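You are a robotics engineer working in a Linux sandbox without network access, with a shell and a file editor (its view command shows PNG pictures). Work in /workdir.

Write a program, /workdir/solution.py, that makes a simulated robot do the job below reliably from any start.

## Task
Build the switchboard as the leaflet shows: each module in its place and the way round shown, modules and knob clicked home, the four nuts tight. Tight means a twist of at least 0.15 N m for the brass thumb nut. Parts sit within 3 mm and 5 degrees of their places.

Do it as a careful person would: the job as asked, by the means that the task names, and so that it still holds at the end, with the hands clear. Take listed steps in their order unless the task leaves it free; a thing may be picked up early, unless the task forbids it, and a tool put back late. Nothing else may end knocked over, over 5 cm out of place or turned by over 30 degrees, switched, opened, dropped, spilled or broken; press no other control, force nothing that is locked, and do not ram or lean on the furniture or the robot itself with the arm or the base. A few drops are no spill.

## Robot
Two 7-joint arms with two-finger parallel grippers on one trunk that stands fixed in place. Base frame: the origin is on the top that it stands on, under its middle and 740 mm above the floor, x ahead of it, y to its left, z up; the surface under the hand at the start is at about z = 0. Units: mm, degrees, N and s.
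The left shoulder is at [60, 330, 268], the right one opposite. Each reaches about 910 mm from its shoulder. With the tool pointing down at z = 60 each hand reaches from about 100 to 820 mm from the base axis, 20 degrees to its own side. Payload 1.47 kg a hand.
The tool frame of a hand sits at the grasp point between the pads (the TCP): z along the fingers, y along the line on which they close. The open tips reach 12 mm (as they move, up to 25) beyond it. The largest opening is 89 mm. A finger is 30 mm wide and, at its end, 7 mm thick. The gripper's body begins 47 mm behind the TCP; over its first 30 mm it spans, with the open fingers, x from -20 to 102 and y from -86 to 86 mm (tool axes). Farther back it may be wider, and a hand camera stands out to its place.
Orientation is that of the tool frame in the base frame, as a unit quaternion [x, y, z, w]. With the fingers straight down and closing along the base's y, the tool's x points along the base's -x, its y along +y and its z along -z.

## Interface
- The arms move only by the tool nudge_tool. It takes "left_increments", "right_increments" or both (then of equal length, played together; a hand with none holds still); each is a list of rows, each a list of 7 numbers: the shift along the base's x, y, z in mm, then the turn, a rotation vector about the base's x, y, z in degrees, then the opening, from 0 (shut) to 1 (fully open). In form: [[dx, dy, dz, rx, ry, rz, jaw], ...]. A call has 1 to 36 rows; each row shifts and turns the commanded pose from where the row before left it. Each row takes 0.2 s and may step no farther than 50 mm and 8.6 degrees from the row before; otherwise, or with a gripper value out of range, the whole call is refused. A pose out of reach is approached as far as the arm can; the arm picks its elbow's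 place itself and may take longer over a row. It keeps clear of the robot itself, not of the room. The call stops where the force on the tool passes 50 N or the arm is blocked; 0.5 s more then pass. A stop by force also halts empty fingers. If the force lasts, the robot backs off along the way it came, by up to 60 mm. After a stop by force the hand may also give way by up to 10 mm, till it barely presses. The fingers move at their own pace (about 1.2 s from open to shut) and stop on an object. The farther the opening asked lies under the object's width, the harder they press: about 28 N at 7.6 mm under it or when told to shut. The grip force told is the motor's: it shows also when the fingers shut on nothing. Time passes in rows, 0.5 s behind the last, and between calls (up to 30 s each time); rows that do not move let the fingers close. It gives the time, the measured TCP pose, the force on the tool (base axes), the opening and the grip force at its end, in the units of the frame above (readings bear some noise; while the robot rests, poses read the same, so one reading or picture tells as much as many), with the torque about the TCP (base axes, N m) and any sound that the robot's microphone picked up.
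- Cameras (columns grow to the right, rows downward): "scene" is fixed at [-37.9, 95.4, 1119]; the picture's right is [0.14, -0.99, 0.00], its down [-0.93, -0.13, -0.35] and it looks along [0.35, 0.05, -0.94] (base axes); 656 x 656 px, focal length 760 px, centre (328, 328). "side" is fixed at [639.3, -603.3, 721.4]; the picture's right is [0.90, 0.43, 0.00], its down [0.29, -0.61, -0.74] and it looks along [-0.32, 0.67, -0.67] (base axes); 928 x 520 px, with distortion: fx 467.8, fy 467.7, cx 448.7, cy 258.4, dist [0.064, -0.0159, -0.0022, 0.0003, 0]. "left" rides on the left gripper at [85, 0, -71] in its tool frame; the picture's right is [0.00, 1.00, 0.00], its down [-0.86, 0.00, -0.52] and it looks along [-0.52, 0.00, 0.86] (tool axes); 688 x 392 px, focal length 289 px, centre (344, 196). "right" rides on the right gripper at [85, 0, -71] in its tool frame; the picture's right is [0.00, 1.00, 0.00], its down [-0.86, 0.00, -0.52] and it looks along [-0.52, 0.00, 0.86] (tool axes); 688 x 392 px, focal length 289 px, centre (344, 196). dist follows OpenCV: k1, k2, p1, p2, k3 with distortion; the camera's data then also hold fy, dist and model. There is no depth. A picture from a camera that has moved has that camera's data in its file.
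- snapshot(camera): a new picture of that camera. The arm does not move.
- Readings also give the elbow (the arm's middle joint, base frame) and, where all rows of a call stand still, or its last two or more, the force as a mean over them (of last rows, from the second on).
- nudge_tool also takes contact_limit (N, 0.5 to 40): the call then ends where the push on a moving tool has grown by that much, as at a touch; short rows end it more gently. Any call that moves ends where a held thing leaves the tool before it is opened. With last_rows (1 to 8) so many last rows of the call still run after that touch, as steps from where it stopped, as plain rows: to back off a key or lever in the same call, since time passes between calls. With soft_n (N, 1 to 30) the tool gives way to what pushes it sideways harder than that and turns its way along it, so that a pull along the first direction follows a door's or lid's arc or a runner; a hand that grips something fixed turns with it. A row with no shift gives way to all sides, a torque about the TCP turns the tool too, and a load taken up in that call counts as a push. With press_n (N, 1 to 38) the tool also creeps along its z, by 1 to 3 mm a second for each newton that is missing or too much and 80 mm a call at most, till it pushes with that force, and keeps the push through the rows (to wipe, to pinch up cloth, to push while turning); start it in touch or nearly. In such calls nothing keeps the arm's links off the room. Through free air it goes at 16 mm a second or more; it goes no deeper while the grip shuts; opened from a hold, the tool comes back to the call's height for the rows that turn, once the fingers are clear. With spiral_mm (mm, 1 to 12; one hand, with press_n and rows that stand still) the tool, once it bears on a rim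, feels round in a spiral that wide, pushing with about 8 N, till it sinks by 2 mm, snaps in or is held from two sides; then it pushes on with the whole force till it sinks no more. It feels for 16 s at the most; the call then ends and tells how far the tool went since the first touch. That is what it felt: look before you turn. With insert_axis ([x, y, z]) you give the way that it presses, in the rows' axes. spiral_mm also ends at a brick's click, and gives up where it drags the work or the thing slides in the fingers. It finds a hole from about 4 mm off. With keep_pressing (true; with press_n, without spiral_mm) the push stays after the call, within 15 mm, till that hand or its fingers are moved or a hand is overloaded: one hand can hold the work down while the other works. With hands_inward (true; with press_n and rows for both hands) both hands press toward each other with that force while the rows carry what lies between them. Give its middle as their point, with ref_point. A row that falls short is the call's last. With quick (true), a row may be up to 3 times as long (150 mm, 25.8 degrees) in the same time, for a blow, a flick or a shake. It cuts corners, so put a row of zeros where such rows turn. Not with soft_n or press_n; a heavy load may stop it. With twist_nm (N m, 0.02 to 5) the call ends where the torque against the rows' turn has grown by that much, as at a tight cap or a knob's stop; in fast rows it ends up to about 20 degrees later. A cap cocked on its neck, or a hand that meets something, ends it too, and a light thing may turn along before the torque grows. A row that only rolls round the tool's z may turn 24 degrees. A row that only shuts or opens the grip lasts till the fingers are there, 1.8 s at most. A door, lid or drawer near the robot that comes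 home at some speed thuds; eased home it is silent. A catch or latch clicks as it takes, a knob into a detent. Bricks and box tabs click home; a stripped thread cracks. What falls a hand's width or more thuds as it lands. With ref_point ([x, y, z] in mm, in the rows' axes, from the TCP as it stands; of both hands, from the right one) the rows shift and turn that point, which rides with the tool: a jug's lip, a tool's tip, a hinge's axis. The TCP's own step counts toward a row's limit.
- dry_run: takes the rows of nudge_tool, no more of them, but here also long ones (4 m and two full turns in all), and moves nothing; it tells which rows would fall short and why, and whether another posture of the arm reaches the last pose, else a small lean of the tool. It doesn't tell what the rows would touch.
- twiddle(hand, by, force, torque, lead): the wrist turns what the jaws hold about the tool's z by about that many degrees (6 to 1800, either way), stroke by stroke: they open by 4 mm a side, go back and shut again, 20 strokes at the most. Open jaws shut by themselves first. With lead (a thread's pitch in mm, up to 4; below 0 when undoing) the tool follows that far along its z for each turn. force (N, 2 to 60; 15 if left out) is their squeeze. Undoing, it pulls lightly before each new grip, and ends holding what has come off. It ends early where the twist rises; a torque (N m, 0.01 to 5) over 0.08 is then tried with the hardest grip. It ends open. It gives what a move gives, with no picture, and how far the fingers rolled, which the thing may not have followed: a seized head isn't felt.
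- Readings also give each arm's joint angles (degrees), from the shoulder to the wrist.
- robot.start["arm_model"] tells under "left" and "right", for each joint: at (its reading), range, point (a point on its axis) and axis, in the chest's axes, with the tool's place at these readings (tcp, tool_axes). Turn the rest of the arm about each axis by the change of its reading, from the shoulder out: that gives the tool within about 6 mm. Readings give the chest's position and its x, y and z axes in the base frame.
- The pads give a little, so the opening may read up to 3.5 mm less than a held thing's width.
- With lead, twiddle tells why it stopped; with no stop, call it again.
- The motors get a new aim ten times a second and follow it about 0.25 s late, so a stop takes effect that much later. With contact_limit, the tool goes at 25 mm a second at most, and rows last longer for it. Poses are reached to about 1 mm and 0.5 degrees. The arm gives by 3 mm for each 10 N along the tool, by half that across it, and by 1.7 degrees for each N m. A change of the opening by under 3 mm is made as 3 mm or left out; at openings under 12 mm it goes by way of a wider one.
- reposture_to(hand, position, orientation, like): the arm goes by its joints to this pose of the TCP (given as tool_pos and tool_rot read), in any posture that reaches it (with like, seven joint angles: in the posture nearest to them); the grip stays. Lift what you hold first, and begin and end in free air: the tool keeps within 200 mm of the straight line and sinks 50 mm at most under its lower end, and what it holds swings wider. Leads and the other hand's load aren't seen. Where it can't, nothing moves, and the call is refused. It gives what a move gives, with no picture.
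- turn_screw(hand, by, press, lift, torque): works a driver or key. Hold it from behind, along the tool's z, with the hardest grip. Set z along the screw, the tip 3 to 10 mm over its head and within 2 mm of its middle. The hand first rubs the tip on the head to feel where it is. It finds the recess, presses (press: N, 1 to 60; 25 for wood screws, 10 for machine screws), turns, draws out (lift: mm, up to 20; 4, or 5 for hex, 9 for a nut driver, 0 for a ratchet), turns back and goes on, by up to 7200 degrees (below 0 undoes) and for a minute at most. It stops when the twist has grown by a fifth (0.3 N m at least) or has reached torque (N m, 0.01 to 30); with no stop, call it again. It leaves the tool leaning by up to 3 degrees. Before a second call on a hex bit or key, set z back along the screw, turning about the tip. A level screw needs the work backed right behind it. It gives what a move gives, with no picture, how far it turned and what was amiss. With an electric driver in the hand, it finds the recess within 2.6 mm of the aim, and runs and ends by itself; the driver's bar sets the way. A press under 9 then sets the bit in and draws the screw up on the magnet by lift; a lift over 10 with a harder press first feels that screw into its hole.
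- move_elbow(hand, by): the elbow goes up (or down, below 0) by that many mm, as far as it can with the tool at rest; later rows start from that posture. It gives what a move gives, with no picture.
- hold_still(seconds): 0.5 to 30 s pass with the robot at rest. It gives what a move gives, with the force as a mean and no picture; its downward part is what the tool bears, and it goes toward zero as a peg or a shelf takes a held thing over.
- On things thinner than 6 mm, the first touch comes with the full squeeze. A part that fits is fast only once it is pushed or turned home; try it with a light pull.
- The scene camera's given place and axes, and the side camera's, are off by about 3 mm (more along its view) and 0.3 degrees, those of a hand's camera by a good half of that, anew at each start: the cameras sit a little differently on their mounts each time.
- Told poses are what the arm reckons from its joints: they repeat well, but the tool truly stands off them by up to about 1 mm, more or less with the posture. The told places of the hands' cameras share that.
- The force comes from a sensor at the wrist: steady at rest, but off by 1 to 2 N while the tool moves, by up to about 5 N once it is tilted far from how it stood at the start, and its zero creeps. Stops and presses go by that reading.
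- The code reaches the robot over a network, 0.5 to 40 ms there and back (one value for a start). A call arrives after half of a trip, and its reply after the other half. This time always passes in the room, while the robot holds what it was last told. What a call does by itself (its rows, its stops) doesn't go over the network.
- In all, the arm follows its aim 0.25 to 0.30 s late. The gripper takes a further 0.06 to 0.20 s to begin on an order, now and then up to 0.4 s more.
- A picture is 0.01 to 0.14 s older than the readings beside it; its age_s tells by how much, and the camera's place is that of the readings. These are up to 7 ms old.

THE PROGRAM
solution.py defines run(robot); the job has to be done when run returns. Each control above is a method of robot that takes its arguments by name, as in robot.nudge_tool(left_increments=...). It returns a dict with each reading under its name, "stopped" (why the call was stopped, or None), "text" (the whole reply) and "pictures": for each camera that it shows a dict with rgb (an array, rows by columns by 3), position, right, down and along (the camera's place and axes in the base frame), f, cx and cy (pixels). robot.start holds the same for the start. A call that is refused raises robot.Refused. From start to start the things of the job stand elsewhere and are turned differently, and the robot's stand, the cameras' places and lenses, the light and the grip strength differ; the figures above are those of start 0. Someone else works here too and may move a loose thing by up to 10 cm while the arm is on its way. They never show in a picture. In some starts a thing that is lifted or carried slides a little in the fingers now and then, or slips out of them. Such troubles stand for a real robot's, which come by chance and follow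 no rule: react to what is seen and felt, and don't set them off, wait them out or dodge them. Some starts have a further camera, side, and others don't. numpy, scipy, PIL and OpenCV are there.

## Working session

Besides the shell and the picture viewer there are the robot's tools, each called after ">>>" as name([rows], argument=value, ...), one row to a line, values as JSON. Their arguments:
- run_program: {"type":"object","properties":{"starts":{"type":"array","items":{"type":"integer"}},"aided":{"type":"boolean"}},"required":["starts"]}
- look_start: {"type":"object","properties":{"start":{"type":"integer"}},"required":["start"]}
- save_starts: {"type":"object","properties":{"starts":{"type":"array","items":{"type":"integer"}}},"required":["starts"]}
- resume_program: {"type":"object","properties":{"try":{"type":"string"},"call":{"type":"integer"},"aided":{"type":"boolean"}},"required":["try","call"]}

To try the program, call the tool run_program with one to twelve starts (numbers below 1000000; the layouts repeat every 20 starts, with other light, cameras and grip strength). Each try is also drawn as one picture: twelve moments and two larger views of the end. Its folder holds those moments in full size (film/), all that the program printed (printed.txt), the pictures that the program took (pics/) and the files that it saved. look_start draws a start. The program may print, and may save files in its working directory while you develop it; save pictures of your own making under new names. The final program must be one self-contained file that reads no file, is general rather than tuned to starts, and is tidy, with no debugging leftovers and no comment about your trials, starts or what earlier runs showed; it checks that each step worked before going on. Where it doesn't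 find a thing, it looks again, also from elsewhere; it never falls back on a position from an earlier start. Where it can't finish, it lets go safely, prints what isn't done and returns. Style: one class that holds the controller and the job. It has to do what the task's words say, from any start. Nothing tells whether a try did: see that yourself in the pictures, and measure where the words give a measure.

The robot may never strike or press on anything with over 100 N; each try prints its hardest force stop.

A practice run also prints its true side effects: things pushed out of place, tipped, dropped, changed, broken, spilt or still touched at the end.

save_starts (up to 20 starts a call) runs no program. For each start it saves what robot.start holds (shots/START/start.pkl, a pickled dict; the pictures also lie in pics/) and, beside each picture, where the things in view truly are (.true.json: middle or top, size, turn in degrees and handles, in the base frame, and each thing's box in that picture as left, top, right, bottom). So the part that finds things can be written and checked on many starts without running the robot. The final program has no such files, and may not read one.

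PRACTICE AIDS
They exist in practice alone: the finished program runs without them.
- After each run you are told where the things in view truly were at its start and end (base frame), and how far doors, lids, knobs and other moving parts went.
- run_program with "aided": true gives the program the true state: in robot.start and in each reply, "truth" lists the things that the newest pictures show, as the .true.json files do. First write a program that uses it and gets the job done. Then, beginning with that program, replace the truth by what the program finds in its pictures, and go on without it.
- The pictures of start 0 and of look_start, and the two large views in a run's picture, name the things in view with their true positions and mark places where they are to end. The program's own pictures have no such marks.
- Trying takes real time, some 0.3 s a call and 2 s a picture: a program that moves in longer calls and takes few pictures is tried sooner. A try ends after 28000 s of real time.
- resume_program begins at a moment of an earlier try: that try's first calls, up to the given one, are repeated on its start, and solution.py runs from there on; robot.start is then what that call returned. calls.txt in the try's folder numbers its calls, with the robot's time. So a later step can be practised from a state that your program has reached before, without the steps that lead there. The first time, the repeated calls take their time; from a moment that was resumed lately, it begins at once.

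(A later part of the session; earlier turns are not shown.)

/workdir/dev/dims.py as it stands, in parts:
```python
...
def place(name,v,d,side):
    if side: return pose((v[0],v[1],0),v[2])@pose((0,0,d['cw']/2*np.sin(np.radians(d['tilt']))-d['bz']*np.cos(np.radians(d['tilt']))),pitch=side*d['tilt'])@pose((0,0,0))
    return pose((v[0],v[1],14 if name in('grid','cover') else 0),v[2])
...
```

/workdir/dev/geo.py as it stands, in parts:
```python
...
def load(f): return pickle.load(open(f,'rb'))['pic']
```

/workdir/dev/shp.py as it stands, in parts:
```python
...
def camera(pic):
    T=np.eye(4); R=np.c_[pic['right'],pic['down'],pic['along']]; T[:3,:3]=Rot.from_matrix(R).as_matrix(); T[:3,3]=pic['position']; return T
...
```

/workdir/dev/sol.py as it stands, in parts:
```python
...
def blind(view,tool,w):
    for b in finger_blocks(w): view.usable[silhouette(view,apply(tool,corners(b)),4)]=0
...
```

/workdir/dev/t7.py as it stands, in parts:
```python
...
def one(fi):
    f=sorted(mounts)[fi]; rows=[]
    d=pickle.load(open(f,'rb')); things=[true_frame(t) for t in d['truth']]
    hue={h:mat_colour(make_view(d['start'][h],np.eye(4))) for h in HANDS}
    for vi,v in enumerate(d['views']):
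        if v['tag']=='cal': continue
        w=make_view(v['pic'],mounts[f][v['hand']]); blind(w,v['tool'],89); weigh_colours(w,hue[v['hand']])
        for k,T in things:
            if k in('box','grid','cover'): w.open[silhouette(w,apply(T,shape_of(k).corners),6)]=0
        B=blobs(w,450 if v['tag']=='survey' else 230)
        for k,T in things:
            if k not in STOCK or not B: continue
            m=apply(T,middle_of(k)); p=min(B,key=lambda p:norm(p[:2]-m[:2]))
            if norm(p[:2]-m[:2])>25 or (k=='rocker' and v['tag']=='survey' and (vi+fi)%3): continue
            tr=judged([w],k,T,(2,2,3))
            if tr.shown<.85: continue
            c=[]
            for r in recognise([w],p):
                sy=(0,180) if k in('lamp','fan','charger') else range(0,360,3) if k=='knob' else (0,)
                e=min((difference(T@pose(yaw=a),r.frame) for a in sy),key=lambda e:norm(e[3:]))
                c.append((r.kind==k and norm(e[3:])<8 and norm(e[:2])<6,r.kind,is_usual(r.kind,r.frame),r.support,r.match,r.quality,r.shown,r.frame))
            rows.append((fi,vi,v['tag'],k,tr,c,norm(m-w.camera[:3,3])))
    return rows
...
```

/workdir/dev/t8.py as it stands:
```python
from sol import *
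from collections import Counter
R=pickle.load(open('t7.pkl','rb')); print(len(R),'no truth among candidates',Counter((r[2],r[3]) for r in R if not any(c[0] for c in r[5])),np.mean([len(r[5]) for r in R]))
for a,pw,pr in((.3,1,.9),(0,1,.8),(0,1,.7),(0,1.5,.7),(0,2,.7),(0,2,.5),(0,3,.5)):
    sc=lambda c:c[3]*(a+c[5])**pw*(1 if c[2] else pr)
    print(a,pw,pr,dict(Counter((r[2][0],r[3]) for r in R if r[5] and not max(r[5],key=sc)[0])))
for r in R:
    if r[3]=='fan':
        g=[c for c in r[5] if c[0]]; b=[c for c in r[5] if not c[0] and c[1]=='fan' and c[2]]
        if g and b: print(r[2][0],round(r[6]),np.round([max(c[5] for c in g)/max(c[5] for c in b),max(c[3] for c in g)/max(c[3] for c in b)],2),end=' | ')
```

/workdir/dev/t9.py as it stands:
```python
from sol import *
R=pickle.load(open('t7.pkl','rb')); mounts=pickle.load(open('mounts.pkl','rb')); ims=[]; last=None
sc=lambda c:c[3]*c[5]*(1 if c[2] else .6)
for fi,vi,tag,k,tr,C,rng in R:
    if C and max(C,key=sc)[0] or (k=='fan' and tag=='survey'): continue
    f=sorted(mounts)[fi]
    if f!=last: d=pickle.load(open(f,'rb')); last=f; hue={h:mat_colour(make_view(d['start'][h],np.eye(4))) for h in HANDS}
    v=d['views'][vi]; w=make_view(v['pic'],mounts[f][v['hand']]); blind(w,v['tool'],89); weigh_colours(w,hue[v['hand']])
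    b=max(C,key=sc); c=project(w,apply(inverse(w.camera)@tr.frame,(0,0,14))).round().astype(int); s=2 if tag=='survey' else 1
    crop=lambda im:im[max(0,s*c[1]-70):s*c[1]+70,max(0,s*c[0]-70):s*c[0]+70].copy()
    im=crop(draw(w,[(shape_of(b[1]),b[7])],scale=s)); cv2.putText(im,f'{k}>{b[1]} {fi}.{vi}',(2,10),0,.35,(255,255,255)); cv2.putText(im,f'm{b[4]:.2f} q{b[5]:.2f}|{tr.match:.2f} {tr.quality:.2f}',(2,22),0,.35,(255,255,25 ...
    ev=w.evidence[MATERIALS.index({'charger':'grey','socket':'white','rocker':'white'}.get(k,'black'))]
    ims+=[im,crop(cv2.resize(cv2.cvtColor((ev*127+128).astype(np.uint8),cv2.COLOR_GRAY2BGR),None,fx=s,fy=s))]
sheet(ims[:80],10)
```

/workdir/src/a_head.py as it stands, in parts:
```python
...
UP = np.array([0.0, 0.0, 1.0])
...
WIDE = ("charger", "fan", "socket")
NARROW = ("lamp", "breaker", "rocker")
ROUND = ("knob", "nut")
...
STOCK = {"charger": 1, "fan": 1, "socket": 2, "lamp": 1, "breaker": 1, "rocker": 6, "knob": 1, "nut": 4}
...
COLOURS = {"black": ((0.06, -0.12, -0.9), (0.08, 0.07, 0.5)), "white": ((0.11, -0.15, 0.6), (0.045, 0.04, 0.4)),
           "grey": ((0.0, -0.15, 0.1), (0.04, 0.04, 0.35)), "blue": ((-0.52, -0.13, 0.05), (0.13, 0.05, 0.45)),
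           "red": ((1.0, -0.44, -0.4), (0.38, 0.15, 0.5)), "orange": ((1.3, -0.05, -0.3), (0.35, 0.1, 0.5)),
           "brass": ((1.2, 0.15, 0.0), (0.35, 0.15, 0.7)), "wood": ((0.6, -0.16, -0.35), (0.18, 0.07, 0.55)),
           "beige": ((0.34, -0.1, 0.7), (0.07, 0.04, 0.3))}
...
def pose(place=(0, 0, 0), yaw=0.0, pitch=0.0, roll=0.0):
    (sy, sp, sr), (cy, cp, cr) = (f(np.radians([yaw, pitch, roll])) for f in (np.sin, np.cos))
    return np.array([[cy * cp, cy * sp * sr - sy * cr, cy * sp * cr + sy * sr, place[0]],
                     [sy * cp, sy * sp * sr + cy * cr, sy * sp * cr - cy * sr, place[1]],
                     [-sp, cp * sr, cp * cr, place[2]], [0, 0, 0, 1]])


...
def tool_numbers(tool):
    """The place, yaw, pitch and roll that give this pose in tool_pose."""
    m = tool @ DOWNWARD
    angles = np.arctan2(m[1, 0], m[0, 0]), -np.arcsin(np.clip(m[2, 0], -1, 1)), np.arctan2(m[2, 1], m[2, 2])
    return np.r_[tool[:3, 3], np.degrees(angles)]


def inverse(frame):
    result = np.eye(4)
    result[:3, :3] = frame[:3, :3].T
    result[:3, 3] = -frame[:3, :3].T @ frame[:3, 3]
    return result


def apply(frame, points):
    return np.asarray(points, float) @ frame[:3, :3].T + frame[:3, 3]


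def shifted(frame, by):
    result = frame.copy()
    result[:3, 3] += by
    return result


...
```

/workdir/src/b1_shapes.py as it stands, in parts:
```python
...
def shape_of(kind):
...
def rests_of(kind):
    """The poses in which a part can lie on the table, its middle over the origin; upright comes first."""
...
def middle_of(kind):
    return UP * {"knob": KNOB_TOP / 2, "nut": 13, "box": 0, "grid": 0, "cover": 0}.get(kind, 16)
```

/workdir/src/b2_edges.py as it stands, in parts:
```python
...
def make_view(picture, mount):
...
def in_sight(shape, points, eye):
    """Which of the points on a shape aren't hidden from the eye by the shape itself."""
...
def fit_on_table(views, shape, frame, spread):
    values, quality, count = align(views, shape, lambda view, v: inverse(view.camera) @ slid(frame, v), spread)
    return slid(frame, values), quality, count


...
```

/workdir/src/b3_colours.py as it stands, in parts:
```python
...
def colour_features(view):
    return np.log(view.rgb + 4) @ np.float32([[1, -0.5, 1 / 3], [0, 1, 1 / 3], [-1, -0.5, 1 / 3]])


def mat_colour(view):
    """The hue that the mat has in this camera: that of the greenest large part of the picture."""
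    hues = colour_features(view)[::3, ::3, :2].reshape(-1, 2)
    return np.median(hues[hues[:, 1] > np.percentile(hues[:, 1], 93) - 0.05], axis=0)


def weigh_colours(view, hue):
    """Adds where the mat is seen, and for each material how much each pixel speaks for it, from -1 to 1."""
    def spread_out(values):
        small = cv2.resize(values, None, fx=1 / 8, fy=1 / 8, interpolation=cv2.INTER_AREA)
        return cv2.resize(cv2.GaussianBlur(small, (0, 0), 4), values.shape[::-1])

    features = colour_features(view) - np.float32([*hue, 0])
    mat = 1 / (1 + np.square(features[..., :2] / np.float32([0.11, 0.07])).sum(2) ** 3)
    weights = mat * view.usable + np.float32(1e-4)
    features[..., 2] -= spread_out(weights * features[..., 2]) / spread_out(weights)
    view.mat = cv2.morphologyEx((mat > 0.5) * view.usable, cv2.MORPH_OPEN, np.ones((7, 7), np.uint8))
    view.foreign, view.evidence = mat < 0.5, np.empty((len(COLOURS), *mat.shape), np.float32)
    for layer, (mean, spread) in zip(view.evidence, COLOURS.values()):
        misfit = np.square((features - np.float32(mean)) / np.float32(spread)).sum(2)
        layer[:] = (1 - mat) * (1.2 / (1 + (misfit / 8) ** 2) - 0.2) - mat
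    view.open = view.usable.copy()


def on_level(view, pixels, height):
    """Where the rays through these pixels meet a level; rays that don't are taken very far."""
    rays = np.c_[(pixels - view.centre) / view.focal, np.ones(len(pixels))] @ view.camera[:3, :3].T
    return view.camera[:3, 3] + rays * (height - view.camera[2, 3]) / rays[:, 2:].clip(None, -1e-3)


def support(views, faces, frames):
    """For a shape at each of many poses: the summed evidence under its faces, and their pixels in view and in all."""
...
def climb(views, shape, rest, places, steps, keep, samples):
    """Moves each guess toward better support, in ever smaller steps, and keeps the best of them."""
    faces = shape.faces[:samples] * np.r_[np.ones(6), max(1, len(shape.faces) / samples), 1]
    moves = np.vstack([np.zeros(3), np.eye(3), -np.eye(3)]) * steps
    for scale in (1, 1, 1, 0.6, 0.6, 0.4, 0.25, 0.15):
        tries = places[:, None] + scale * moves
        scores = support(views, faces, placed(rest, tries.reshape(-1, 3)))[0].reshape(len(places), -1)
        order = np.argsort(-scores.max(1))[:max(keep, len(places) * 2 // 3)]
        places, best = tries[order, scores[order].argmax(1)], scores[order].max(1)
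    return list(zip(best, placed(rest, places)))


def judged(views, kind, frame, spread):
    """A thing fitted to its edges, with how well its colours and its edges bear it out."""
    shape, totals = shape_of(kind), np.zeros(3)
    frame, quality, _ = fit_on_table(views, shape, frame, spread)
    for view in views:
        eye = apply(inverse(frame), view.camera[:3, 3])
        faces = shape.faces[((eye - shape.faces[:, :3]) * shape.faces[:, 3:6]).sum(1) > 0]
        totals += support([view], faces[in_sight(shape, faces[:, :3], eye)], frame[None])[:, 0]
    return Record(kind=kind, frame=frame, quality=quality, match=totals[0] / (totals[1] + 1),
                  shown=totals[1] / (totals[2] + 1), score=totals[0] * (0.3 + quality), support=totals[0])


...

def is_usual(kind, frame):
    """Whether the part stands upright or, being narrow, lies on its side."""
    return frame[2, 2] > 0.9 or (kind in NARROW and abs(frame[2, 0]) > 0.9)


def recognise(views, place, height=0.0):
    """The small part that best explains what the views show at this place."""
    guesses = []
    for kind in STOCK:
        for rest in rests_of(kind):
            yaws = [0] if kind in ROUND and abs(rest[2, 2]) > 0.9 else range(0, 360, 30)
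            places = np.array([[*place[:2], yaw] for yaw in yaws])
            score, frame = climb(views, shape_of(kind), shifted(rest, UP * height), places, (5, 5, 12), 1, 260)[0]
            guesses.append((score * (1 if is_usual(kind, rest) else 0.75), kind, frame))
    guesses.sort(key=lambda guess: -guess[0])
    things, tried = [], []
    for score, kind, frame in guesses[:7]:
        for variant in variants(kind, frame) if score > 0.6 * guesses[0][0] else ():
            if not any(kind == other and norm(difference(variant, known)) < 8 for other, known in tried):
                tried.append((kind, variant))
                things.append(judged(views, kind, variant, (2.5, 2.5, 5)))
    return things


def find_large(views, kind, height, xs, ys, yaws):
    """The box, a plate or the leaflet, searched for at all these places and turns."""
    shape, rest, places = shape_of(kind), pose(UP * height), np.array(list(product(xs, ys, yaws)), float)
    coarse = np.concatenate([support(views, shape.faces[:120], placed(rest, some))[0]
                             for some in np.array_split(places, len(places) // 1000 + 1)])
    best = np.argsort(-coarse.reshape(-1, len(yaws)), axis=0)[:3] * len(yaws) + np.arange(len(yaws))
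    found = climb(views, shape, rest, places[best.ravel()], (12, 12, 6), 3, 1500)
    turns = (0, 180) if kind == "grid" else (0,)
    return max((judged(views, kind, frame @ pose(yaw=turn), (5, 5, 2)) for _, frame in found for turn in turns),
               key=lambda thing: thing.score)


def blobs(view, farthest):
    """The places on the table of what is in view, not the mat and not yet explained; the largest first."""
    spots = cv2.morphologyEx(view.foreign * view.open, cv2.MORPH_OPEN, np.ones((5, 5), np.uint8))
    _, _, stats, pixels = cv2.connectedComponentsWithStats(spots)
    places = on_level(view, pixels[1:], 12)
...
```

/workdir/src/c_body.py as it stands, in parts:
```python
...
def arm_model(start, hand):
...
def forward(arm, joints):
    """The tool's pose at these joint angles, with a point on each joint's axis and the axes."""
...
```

```bash
cd /workdir && python3 - <<'E'
p='src/b3_colours.py'; s=open(p).read()
a=s.index('    features = colour_features(view) - np.float32([*hue, 0])'); b=s.index('def on_level(')
s=s[:a]+'''    def like_mat(hues):
        return 1 / (1 + np.square(hues / np.float32([0.11, 0.07])).sum(2) ** 3)

    features = colour_features(view) - np.float32([*hue, 0])
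    weights = like_mat(features[..., :2]) * view.usable + np.float32(1e-4)
    features[..., 2] -= spread_out(weights * features[..., 2]) / spread_out(weights)
    dark = 0.5 - np.tanh(5 * (features[..., 2] + 0.95)) / 2
    mat = like_mat(features[..., :2] + features[..., 2:].clip(-0.8, 0) * np.float32([0.09, 0.04])) * (1 - dark)
    view.mat = cv2.morphologyEx((mat > 0.5) * view.usable, cv2.MORPH_OPEN, np.ones((7, 7), np.uint8))
    view.foreign, view.evidence = mat < 0.5, np.empty((len(COLOURS), *mat.shape), np.float32)
    for layer, (material, (mean, spread)) in zip(view.evidence, COLOURS.items()):
        alike = 1 / (1 + (np.square((features - np.float32(mean)) / np.float32(spread)).sum(2) / 8) ** 2)
        layer[:] = (1 - mat) * (1.2 * (np.maximum(alike, dark) if material == "black" else alike) - 0.2) - mat
    view.open = view.usable.copy()


'''+s[b:]
s=s.replace('''    for scale in (1, 1, 1, 0.6, 0.6, 0.4, 0.25, 0.15):''','''    for scale, share in ((1, 1), (1, 1), (1, 0.6), (0.6, 0.6), (0.6, 0.6), (0.4, 0.6), (0.25, 0.6), (0.15, 0)):''')
s=s.replace("[:max(keep, len(places) * 2 // 3)]","[:max(keep, int(len(places) * share))]")
open(p,'w').write(s)
E
cd dev; export OMP_NUM_THREADS=1 OPENBLAS_NUM_THREADS=1; time python3 t7.py; python3 t8.py | head -8; python3 t9.py
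```

```text
471 no truth among candidates Counter({('hover', 'charger'): 2, ('hover', 'lamp'): 1}) 13.369426751592357
0.3 1 0.9 {('h', 'knob'): 3, ('h', 'rocker'): 2, ('h', 'charger'): 2, ('s', 'knob'): 1, ('s', 'fan'): 3, ('h', 'lamp'): 1, ('h', 'socket'): 1, ('s', 'rocker'): 1}
0 1 0.8 {('h', 'knob'): 2, ('h', 'rocker'): 2, ('h', 'charger'): 2, ('s', 'fan'): 5, ('h', 'lamp'): 1, ('h', 'socket'): 1, ('s', 'rocker'): 1}
0 1 0.7 {('h', 'rocker'): 2, ('h', 'charger'): 2, ('s', 'fan'): 5, ('h', 'lamp'): 1, ('h', 'socket'): 1, ('s', 'rocker'): 1}
0 1.5 0.7 {('h', 'knob'): 2, ('s', 'fan'): 6, ('h', 'rocker'): 2, ('h', 'charger'): 2, ('h', 'lamp'): 1, ('h', 'socket'): 1, ('s', 'rocker'): 1}
0 2 0.7 {('h', 'knob'): 3, ('s', 'fan'): 7, ('h', 'rocker'): 2, ('h', 'charger'): 2, ('s', 'knob'): 1, ('h', 'lamp'): 1, ('h', 'socket'): 1, ('s', 'rocker'): 1}
0 2 0.5 {('s', 'fan'): 7, ('h', 'rocker'): 2, ('h', 'charger'): 2, ('h', 'lamp'): 1, ('h', 'socket'): 1, ('s', 'rocker'): 1}
0 3 0.5 {('h', 'knob'): 2, ('s', 'fan'): 7, ('h', 'rocker'): 2, ('h', 'charger'): 2, ('h', 'lamp'): 1, ('h', 'socket'): 1, ('s', 'rocker'): 1}
real	1m53.259s
user	3m42.609s
sys	0m0.979s
```

View /workdir/pics/a.png

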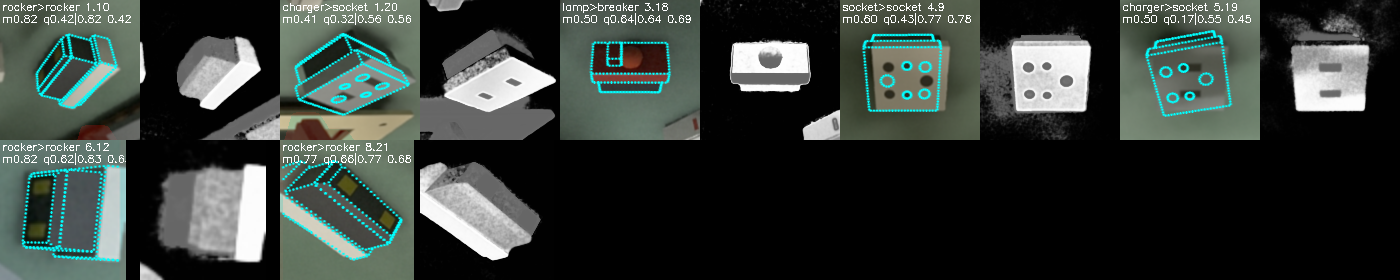

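```bash
cd /workdir && python3 - <<'E'
p='src/b3_colours.py'; s=open(p).read()
s=s.replace('''        layer[:] = (1 - mat) * (1.2 * (np.maximum(alike, dark) if material == "black" else alike) - 0.2) - mat
''','''        if material == "black":
            alike = np.maximum(alike, dark * (features[..., 1] > -0.25))
        layer[:] = (1 - mat) * (1.2 * alike - 0.2) - mat
''')
a=s.index('def judged('); b=s.index('def find_large(')
s=s[:a]+'''def is_usual(kind, frame):
    """Whether the thing stands upright or, being narrow, lies on its side."""
    return frame[2, 2] > 0.9 or (kind in NARROW and abs(frame[2, 0]) > 0.9)


def judged(views, kind, frame, spread):
    """A thing fitted to its edges, with how well its colours and its edges bear it out."""
    shape, totals = shape_of(kind), np.zeros(3)
    frame, quality, _ = fit_on_table(views, shape, frame, spread)
    for view in views:
        eye = apply(inverse(frame), view.camera[:3, 3])
        faces = shape.faces[((eye - shape.faces[:, :3]) * shape.faces[:, 3:6]).sum(1) > 0]
        totals += support([view], faces[in_sight(shape, faces[:, :3], eye)], frame[None])[:, 0]
    return Record(kind=kind, frame=frame, quality=quality, match=totals[0] / (totals[1] + 1),
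                  shown=totals[1] / (totals[2] + 1), score=totals[0] * quality * (1 if is_usual(kind, frame) else 0.65))


def best_of(things):
    return max(things, key=lambda thing: thing.score)


def identified(views, thing):
    """The best of all modules that have this one's outline, each tried every way round."""
    if thing.kind not in WIDE + NARROW:
        return thing
    kinds = WIDE if thing.kind in WIDE else NARROW
    turns = range(0, 360, 90 if thing.kind in WIDE and abs(thing.frame[2, 2]) > 0.9 else 180)
    return best_of(judged(views, kind, thing.frame @ pose(yaw=turn), (1, 1, 1.5)) for kind in kinds for turn in turns)


def recognise(views, place, height=0.0):
    """The small part that best explains what the views show at this place."""
    guesses = []
    for kind in STOCK:
        for rest in rests_of(kind):
            yaws = [0] if kind in ROUND and abs(rest[2, 2]) > 0.9 else range(0, 360, 30)
            places = np.array([[*place[:2], yaw] for yaw in yaws])
            score, frame = climb(views, shape_of(kind), shifted(rest, UP * height), places, (5, 5, 12), 1, 260)[0]
            guesses.append((score * (1 if is_usual(kind, rest) else 0.75), kind, frame))
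    things = []
    for _, kind, frame in sorted(guesses, key=lambda guess: -guess[0])[:7]:
        middle = apply(frame, middle_of(kind))
        things += [judged(views, kind, pose(middle, turn) @ pose(-middle) @ frame, (3, 3, 6)) for turn in (0, 180)]
    return identified(views, best_of(things))


'''+s[b:]
s=s.replace('''    return max((judged(views, kind, frame @ pose(yaw=turn), (5, 5, 2)) for _, frame in found for turn in turns),
               key=lambda thing: thing.score)''','''    return best_of(judged(views, kind, frame @ pose(yaw=turn), (5, 5, 2)) for _, frame in found for turn in turns)''')
open(p,'w').write(s)
E
cd dev; sed -i 's/for r in recognise(\[w\],p):/for r in [recognise([w],p)]:/; s/r.support,/r.score,/' t7.py; export OMP_NUM_THREADS=1 OPENBLAS_NUM_THREADS=1; time python3 t7.py; python3 t8.py | head -1; python3 t9.py; python3 - <<'E'
import pickle,numpy as np
from types import SimpleNamespace
R=pickle.load(open('/workdir/dev/t7.pkl','rb'))
for tag in('survey','hover'):
  for k in sorted({r[3] for r in R}):
    E=np.array([r[5][0][4:6] for r in R if r[2]==tag and r[3]==k and r[5][0][0]]); print(tag,k,len(E),np.percentile(E,[0,10,50],axis=0).T.round(2).tolist())
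E
```

```text
471 no truth among candidates Counter({('survey', 'fan'): 5, ('survey', 'socket'): 1, ('hover', 'rocker'): 1, ('hover', 'charger'): 1, ('survey', 'rocker'): 1, ('hover', 'fan'): 1, ('hover', 'breaker'): 1}) 1.0
survey breaker 26 [[0.69, 0.75, 0.81], [0.34, 0.45, 0.63]]
survey charger 33 [[0.73, 0.78, 0.85], [0.61, 0.67, 0.79]]
survey fan 37 [[0.64, 0.8, 0.9], [0.54, 0.6, 0.7]]
survey knob 56 [[0.7, 0.78, 0.83], [0.61, 0.64, 0.73]]
survey lamp 36 [[0.76, 0.8, 0.84], [0.58, 0.61, 0.73]]
survey rocker 64 [[0.76, 0.8, 0.86], [0.44, 0.54, 0.66]]
survey socket 62 [[0.56, 0.8, 0.9], [0.45, 0.59, 0.72]]
hover breaker 9 [[0.74, 0.76, 0.83], [0.45, 0.53, 0.67]]
hover charger 9 [[0.51, 0.53, 0.71], [0.38, 0.41, 0.66]]
hover fan 18 [[0.71, 0.79, 0.88], [0.44, 0.53, 0.64]]
hover knob 12 [[0.79, 0.8, 0.87], [0.43, 0.49, 0.64]]
hover lamp 15 [[0.63, 0.68, 0.74], [0.49, 0.53, 0.63]]
hover rocker 59 [[0.44, 0.63, 0.82], [0.45, 0.57, 0.7]]
hover socket 24 [[0.73, 0.8, 0.85], [0.48, 0.6, 0.7]]
real	2m22.692s
user	4m40.200s
sys	0m0.902s
```

View /workdir/pics/a.png

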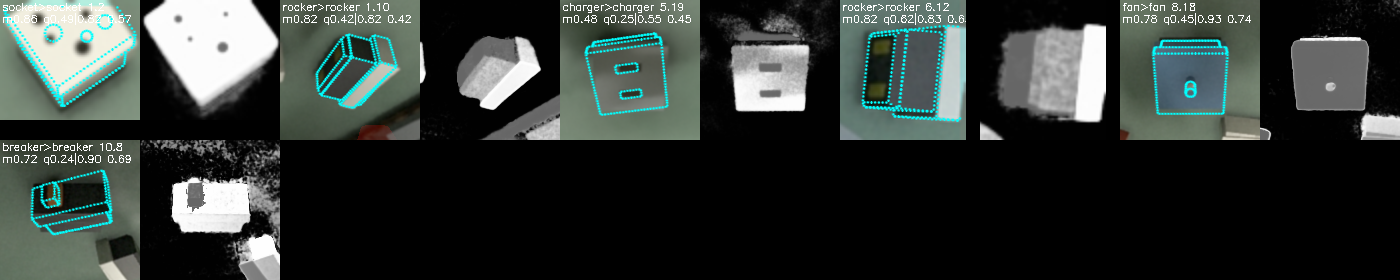

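```bash
cd /workdir && python3 - <<'E'
p='src/b3_colours.py'; s=open(p).read()
s=s.replace('''    if thing.kind not in WIDE + NARROW:
        return thing
''','''    thing = judged(views, thing.kind, thing.frame, (3, 3, 6))
    if thing.kind not in WIDE + NARROW:
        return thing
''')
open(p,'w').write(s)
E
cd dev; cat > t11.py <<'E'
from sol import *
for n in range(20):
    st=pickle.load(open(f'/workdir/shots/{n}/start.pkl','rb')); s=''
    if n==0:
        A=arm_model(st,'left'); print(A.limits.T); print(forward(A,np.array([0,0,0,90,0,90,0.]))[1:],tool_numbers(forward(A,np.array([0,0,0,90,0,90,0.]))[0]))
    for c in('scene','left','right'):
        w=make_view(st['pictures'][c],np.eye(4))
        if c!='scene': T=pose(st[c+'_tool_pos']); T[:3,:3]=Rotation.from_quat(st[c+'_tool_rot']).as_matrix(); blind(w,T,89)
        weigh_colours(w,mat_colour(w)); P=on_level(w,np.argwhere(w.mat)[::7,::-1],0); lo,hi=np.percentile(P,[.02,99.98],axis=0); s+=f'{c} x{lo[0]:.0f}..{hi[0]:.0f} y{lo[1]:.0f}..{hi[1]:.0f} | '
    print(n,np.round(st['left_tool_pos']),np.round(st['right_tool_pos']),s,list(st['pictures'])[-1])
E
python3 t11.py
```

```text
[[-175. -116. -175.   -3. -175.  -95. -175.]
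 [ 175.  118.  175.  181.  175.  178.  175.]]
(array([[ 60.  , 330.1 , 268.  ],
       [ 60.  , 330.1 , 268.  ],
       [ 60.01, 330.06, 561.03],
       [112.46, 330.1 , 561.05],
       [455.02, 330.14, 638.61],
       [455.02, 330.14, 638.61],
       [531.02, 330.14, 541.56]]), array([[ 0.,  0., -1.],
       [-0.,  1.,  0.],
       [ 0., -0., -1.],
       [-0.,  1., -0.],
       [-1., -0., -0.],
       [-0.,  1.,  0.],
       [-0., -0.,  1.]])) [ 531.06  330.15  391.76 -179.99    0.01   -0.  ]
0 [367. 526. 304.] [458.  63. 268.] scene x-70..779 y-353..749 | left x266..777 y-42..833 | right x359..784 y-404..643 |  side
1 [400. 500. 299.] [527.  29. 256.] scene x-64..792 y-414..835 | left x300..784 y-79..833 | right x429..783 y-398..428 |  side
2 [292. 444. 309.] [456.  82. 267.] scene x-66..785 y-427..819 | left x190..787 y-281..839 | right x354..784 y-404..661 |  side
3 [381.  89. 293.] [ 334. -204.  346.] scene x-58..794 y-716..532 | left x280..780 y-561..534 | right x230..783 y-701..499 |  side
4 [461.  42. 346.] [ 446. -460.  262.] scene x-60..799 y-652..487 | left x357..789 y-619..537 | right x345..777 y-707..-12 |  side
5 [392. 533. 322.] [385.  70. 312.] scene x-58..788 y-407..834 | left x290..786 y-38..835 | right x285..788 y-403..737 |  side
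6 [332. 513. 358.] [464.   0. 349.] scene x-68..784 y-408..828 | left x227..787 y-238..832 | right x360..788 y-410..651 |  side
7 [441. 394. 306.] [462. -28. 318.] scene x-74..777 y-459..708 | left x340..789 y-123..736 | right x361..786 y-502..601 |  side
8 [429. 352. 251.] [389. -43. 276.] scene x-66..784 y-515..714 | left x329..782 y-109..731 | right x288..783 y-505..585 |  side
9 [440. 141. 296.] [ 418. -199.  290.] scene x-65..788 y-611..632 | left x338..783 y-472..631 | right x316..783 y-603..368 |  side
10 [329. 325. 355.] [390.  36. 281.] scene x-58..787 y-499..740 | left x224..781 y-424..732 | right x289..781 y-507..665 |  side
11 [405. 496. 260.] [386.  68. 312.] scene x-78..776 y-383..841 | left x305..780 y29..832 | right x284..784 y-405..734 |  side
12 [451. 482. 275.] [390.  29. 303.] scene x-68..787 y-403..840 | left x352..790 y16..839 | right x290..784 y-405..688 |  side
13 [342. 470. 357.] [391.  34. 301.] scene x-62..783 y-404..833 | left x237..784 y-272..833 | right x290..784 y-404..689 |  side
14 [410. 492. 301.] [462.  18. 254.] scene x-66..787 y-378..839 | left x310..789 y-19..834 | right x364..783 y-407..497 |  side
15 [405. 476. 287.] [497. -12. 342.] scene x-61..789 y-403..830 | left x304..779 y-27..834 | right x392..783 y-406..565 |  side
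16 [394. 513. 284.] [462.  28. 318.] scene x-70..786 y-415..829 | left x294..783 y-24..830 | right x360..783 y-409..607 |  side
17 [393. 506. 347.] [387.  61. 340.] scene x-64..785 y-404..837 | left x291..788 y-195..835 | right x285..788 y-404..747 |  side
18 [362. 477. 358.] [460.  55. 262.] scene x-66..784 y-391..834 | left x257..778 y-246..832 | right x361..782 y-405..589 |  side
19 [372. 122. 353.] [ 376. -269.  358.] scene x-64..788 y-705..540 | left x268..782 y-593..533 | right x271..786 y-708..445 |  side
```

```bash
cd /workdir; cat dev/e9.py dev/e13.py; grep -h -i spiral -A1 runs/01*/log.txt | head; grep -h "way\|felt\|sank" runs/01[0-3]*/log.txt | cut -c1-400 | head -5; echo; grep -n "push" runs/014_start0/log.txt | tail -32 | cut -c1-150; tail -8 runs/016_start0/log.txt | cut -c1-600; ls runs/016_start0 runs/016_start0/pics | head -30
```

```text
def run(robot):
    L = Lab(robot); h = 'left'; box = pose((269.3, 241.3, 0), -86)
    for sx, sy in ((56.25, 37), (78.75, -37), (-33.75, 37)):
        T = box @ pose((sx, sy, GRID_TOP - BODY_HEIGHT)) @ top_grasp(0)
        L.log(tool_numbers(T))
        L.go(h, shifted(T, [0, 0, 40]), tag='-'); L.move(h, [0, 0, -21], tag='-')
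        for i in range(6): L.move(h, [0, 0, -2], tag='in')
        L.snap(h, f'in{sx}')
        for ax in (0, 1):
            for s in (1, 1, -1, -1, -1, -1, 1, 1): L.move(h, box[:3, ax] * s * .7, tag=f'scan{ax}')
        L.move(h, w=54, tag='open'); L.move(h, rest=3); L.snap(h, f'loose{sx}')
        L.move(h, [0, 0, -6]); L.move(h, w=30, tag='shut'); L.move(h, [0, 0, 12], tag='up'); L.move(h, [0, 0, 27], tag='up');  L.snap(h, f'out{sx}')

def run(robot):
    L = Lab(robot); h = 'right'
    for i in range(3):
        r = L.call('twiddle', h, hand=h, by=1080, lead=.8, torque=.22); L.log(r['text'].split('\n')[-3:]); L.snap(h, f'nut_tw{i}')
        if r['fingers rolled'] < 1000: break
    L.move(h, w=10, tag='shut')
    for i in range(8):
        L.move(h, [0, 0, 0, 0, 0, -2], tag='turn')
    L.move(h, w=34); L.move(h, [0, 0, 30]); L.move(h, w=1); L.move(h, [0, 0, -35], step=3, contact_limit=3, tag='touch'); L.move(h, [0, 0, 50])
19 138.7 nudge V4(0, 0) l [303.6 276.3  77.8 -85.4   0.4   0.3] F [-0.4, 0.2, -2.1] T [-0.02, -0.01, -0.03] w 44.9 27.9 {'stopped': 'stopped in row 11 (left hand): it sank and bears again, or is held from two sides; the commanded pose is now the measured one', 'the left tool went since the first touch': [-0.6, -1.3, -0.4], 'stopped in row 11 (left hand)': 'it sank and bears again, or is held from 

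42:37 167.7 nudge push r [306.8 244.5  82.2 -86.    0.1   0.1] F [-3.6, -8.5, 19.2] T [-0.36, 0.07, -0.07] w 18.8 2.1 
43:38 169.0 nudge push r [307.8 245.9  80.7 -86.    0.1   0.1] F [-2.2, -6.9, 19.6] T [-0.35, 0.15, 0.0] w 19.2 1.2 {'heard': 'snap'}
68:53 184.7 nudge push r [306.3 243.7  98.4 -86.   -0.    0. ] F [0.0, 0.3, -0.6] T [-0.04, -0.02, 0.0] w 25.6 27.5 
69:54 185.4 nudge push r [306.3 243.7  98.5 -86.   -0.    0. ] F [-0.1, 0.3, -0.6] T [-0.04, -0.02, 0.0] w 25.6 27.9 
70:55 186.2 nudge push r [306.3 243.6  97.  -86.   -0.    0. ] F [0.0, 0.1, -0.7] T [-0.02, -0.01, 0.0] w 25.6 28.3 
71:56 186.9 nudge push r [306.5 243.6  95.8 -86.   -0.    0. ] F [0.0, 0.3, -0.8] T [-0.05, 0.0, 0.0] w 25.6 27.8 
72:57 187.7 nudge push r [306.3 243.6  94.5 -86.   -0.    0. ] F [-0.1, 0.2, -1.0] T [-0.04, -0.01, 0.0] w 25.6 28.0 
73:58 188.4 nudge push r [306.3 243.8  94.5 -86.    0.1   0.1] F [-0.1, -0.4, 1.2] T [0.0, 0.02, 0.01] w 25.6 27.5 
74:59 189.2 nudge push r [306.1 243.6  94.2 -86.   -0.    0. ] F [-0.3, -0.7, 1.8] T [-0.03, 0.03, 0.0] w 25.6 27.8 
75:60 190.0 nudge push r [306.1 243.6  94.2 -86.   -0.    0. ] F [-0.6, -1.6, 3.5] T [-0.05, 0.05, 0.0] w 25.6 28.2 
76:61 190.7 nudge push r [306.2 243.9  94.2 -86.   -0.    0. ] F [-0.7, -1.7, 4.8] T [-0.09, 0.04, 0.0] w 25.6 27.8 
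77:62 191.5 nudge push r [306.4 244.2  94.3 -86.   -0.    0. ] F [-1.2, -2.6, 6.3] T [-0.09, 0.02, 0.0] w 25.6 27.6 
78:63 192.2 nudge push r [306.5 244.6  94.3 -86.   -0.    0. ] F [-1.4, -2.9, 7.9] T [-0.16, 0.04, 0.0] w 25.6 28.0 
79:64 193.0 nudge push r [306.5 245.   94.2 -86.    0.1   0.1] F [-1.5, -2.3, 9.0] T [-0.14, 0.07, 0.0] w 25.6 27.7 
80:65 193.8 nudge push r [306.5 245.   94.2 -86.    0.1   0.1] F [-0.9, -3.0, 10.4] T [-0.17, 0.07, 0.0] w 25.6 27.9 
81:66 194.5 nudge push r [306.5 245.1  94.1 -86.    0.1   0.1] F [-1.3, -3.7, 11.8] T [-0.19, 0.07, 0.01] w 25.6 27.7 
82:67 195.3 nudge push r [306.5 245.1  94.1 -86.    0.1   0.1] F [-1.6, -4.7, 13.5] T [-0.22, 0.1, 0.0] w 25.6 27.3 
83:68 196.0 nudge push r [306.5 245.7  93.6 -86.    0.2   0.1] F [-1.6, -3.8, 13.4] T [-0.19, 0.11, -0.01] w 25.6 27.6 
84:69 196.8 nudge push r [306.2 245.7  88.2 -85.9   0.2   0. ] F [-2.6, -2.2, 15.2] T [0.01, 0.01, -0.03] w 25.6 27.7 
85:70 197.6 nudge push r [306.1 245.6  88.1 -85.9   0.2   0.1] F [-1.9, -1.1, 7.8] T [-0.06, 0.0, -0.02] w 25.6 28.1 
86:71 198.3 nudge push r [306.1 245.6  88.1 -86.    0.2   0.1] F [-2.2, -2.1, 9.4] T [-0.06, 0.02, -0.02] w 25.6 27.8 
87:72 199.1 nudge push r [306.1 245.6  88.1 -86.    0.4   0.1] F [-2.6, -3.0, 11.1] T [-0.08, 0.03, -0.03] w 25.6 28.2 
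88:73 199.8 nudge push r [306.1 245.6  88.1 -86.    0.4   0.1] F [-3.1, -4.2, 12.7] T [-0.09, 0.03, -0.03] w 25.6 27.4 
89:74 200.6 nudge push r [306.1 245.6  88.1 -86.    0.4   0.1] F [-3.6, -5.2, 14.4] T [-0.1, 0.04, -0.04] w 25.6 27.5 
90:75 201.4 nudge push r [306.2 245.6  88.  -86.    0.4   0.1] F [-4.0, -6.0, 16.0] T [-0.14, 0.04, -0.04] w 25.6 28.1 
91:76 202.1 nudge push r [306.2 245.9  88.  -86.    0.4   0.1] F [-3.9, -6.4, 17.4] T [-0.15, 0.09, -0.04] w 25.6 28.1 
92:77 202.9 nudge push r [306.2 245.9  88.  -86.    0.3   0. ] F [-4.7, -7.8, 19.2] T [-0.19, 0.1, -0.03] w 25.6 28.3 
93:78 203.6 nudge push r [306.3 246.   87.8 -85.9   0.3   0. ] F [-4.8, -8.5, 20.5] T [-0.22, 0.13, 0.0] w 25.6 27.8 
94:79 204.4 nudge push r [306.4 246.3  87.2 -85.9   0.3   0. ] F [-4.8, -8.5, 20.8] T [-0.22, 0.14, 0.0] w 25.6 27.7 
95:80 205.2 nudge push r [306.4 246.5  86.7 -85.9   0.3   0. ] F [-5.0, -8.9, 21.2] T [-0.23, 0.13, 0.0] w 25.6 28.2 
96:81 205.9 nudge push r [306.3 246.3  86.5 -85.9   0.6   0.2] F [-4.1, -7.4, 21.8] T [-0.22, 0.1, 0.0] w 25.6 28.3 
97:82 206.7 nudge push r [306.3 246.3  86.4 -86.    0.6   0.2] F [-4.1, -7.4, 21.7] T [-0.21, 0.09, -0.02] w 25.6 27.7 
11 450.3 nudge turn r [ 207.6  126.1   86.1 -108.5    0.9    0.3] F [-0.2, 0.2, -0.2] T [-0.06, 0.01, 0.16] w 22.1 28.3 
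12 451.0 nudge turn r [ 207.7  126.2   86.  -110.8    0.9    0.3] F [-0.3, 0.2, -0.3] T [-0.04, -0.09, 0.2] w 22.1 27.8 
13 451.8 nudge turn r [ 207.7  126.2   86.  -112.6    0.9    0.3] F [-0.5, 0.0, -0.1] T [-0.06, -0.1, 0.17] w 22.1 28.1 
14 452.9 nudge  r [ 207.7  126.2   86.  -113.3    0.9    0.3] F [-0.5, 0.3, -0.6] T [-0.05, -0.11, 0.0] w 34.0 0.0 
15 453.9 nudge  r [ 207.6  125.9  116.2 -113.1    0.9    0.3] F [-0.4, 0.2, -0.4] T [-0.03, -0.09, -0.02] w 34.0 0.1 
16 455.7 nudge  r [ 207.6  125.8  116.  -113.1    0.9    0.3] F [-0.4, 0.0, -0.1] T [-0.01, -0.09, -0.02] w 0.0 22.5 
17 457.9 nudge touch r [ 207.3  125.5   97.2 -113.1    0.9    0.3] F [-0.5, 0.1, 0.4] T [-0.06, -0.07, 0.0] w 0.0 22.7 {'stopped': "stopped in row 8 (right hand): the force on the tool changed by as much as was asked; the commanded pose now lies on the row's line, as far along as the tool got", 'stopped in row 8 (right hand)': "the force on the tool changed by as much as was asked; the commanded pose now lies on the row's line, as far along as the tool got"}
18 459.0 nudge  r [ 207.   125.6  147.2 -113.3    0.9    0.3] F [-0.7, 0.1, -0.7] T [-0.02, -0.13, -0.01] w 0.0 22.2 
runs/016_start0:
calls.txt
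film
film.png
log.txt
my_nut_tw0.pkl
my_nut_tw0.png
my_nut_tw1.pkl
my_nut_tw1.png
pics
printed.txt
solution.py

runs/016_start0/pics:
316_right.json
316_right.png
319_right.json
319_right.png
```

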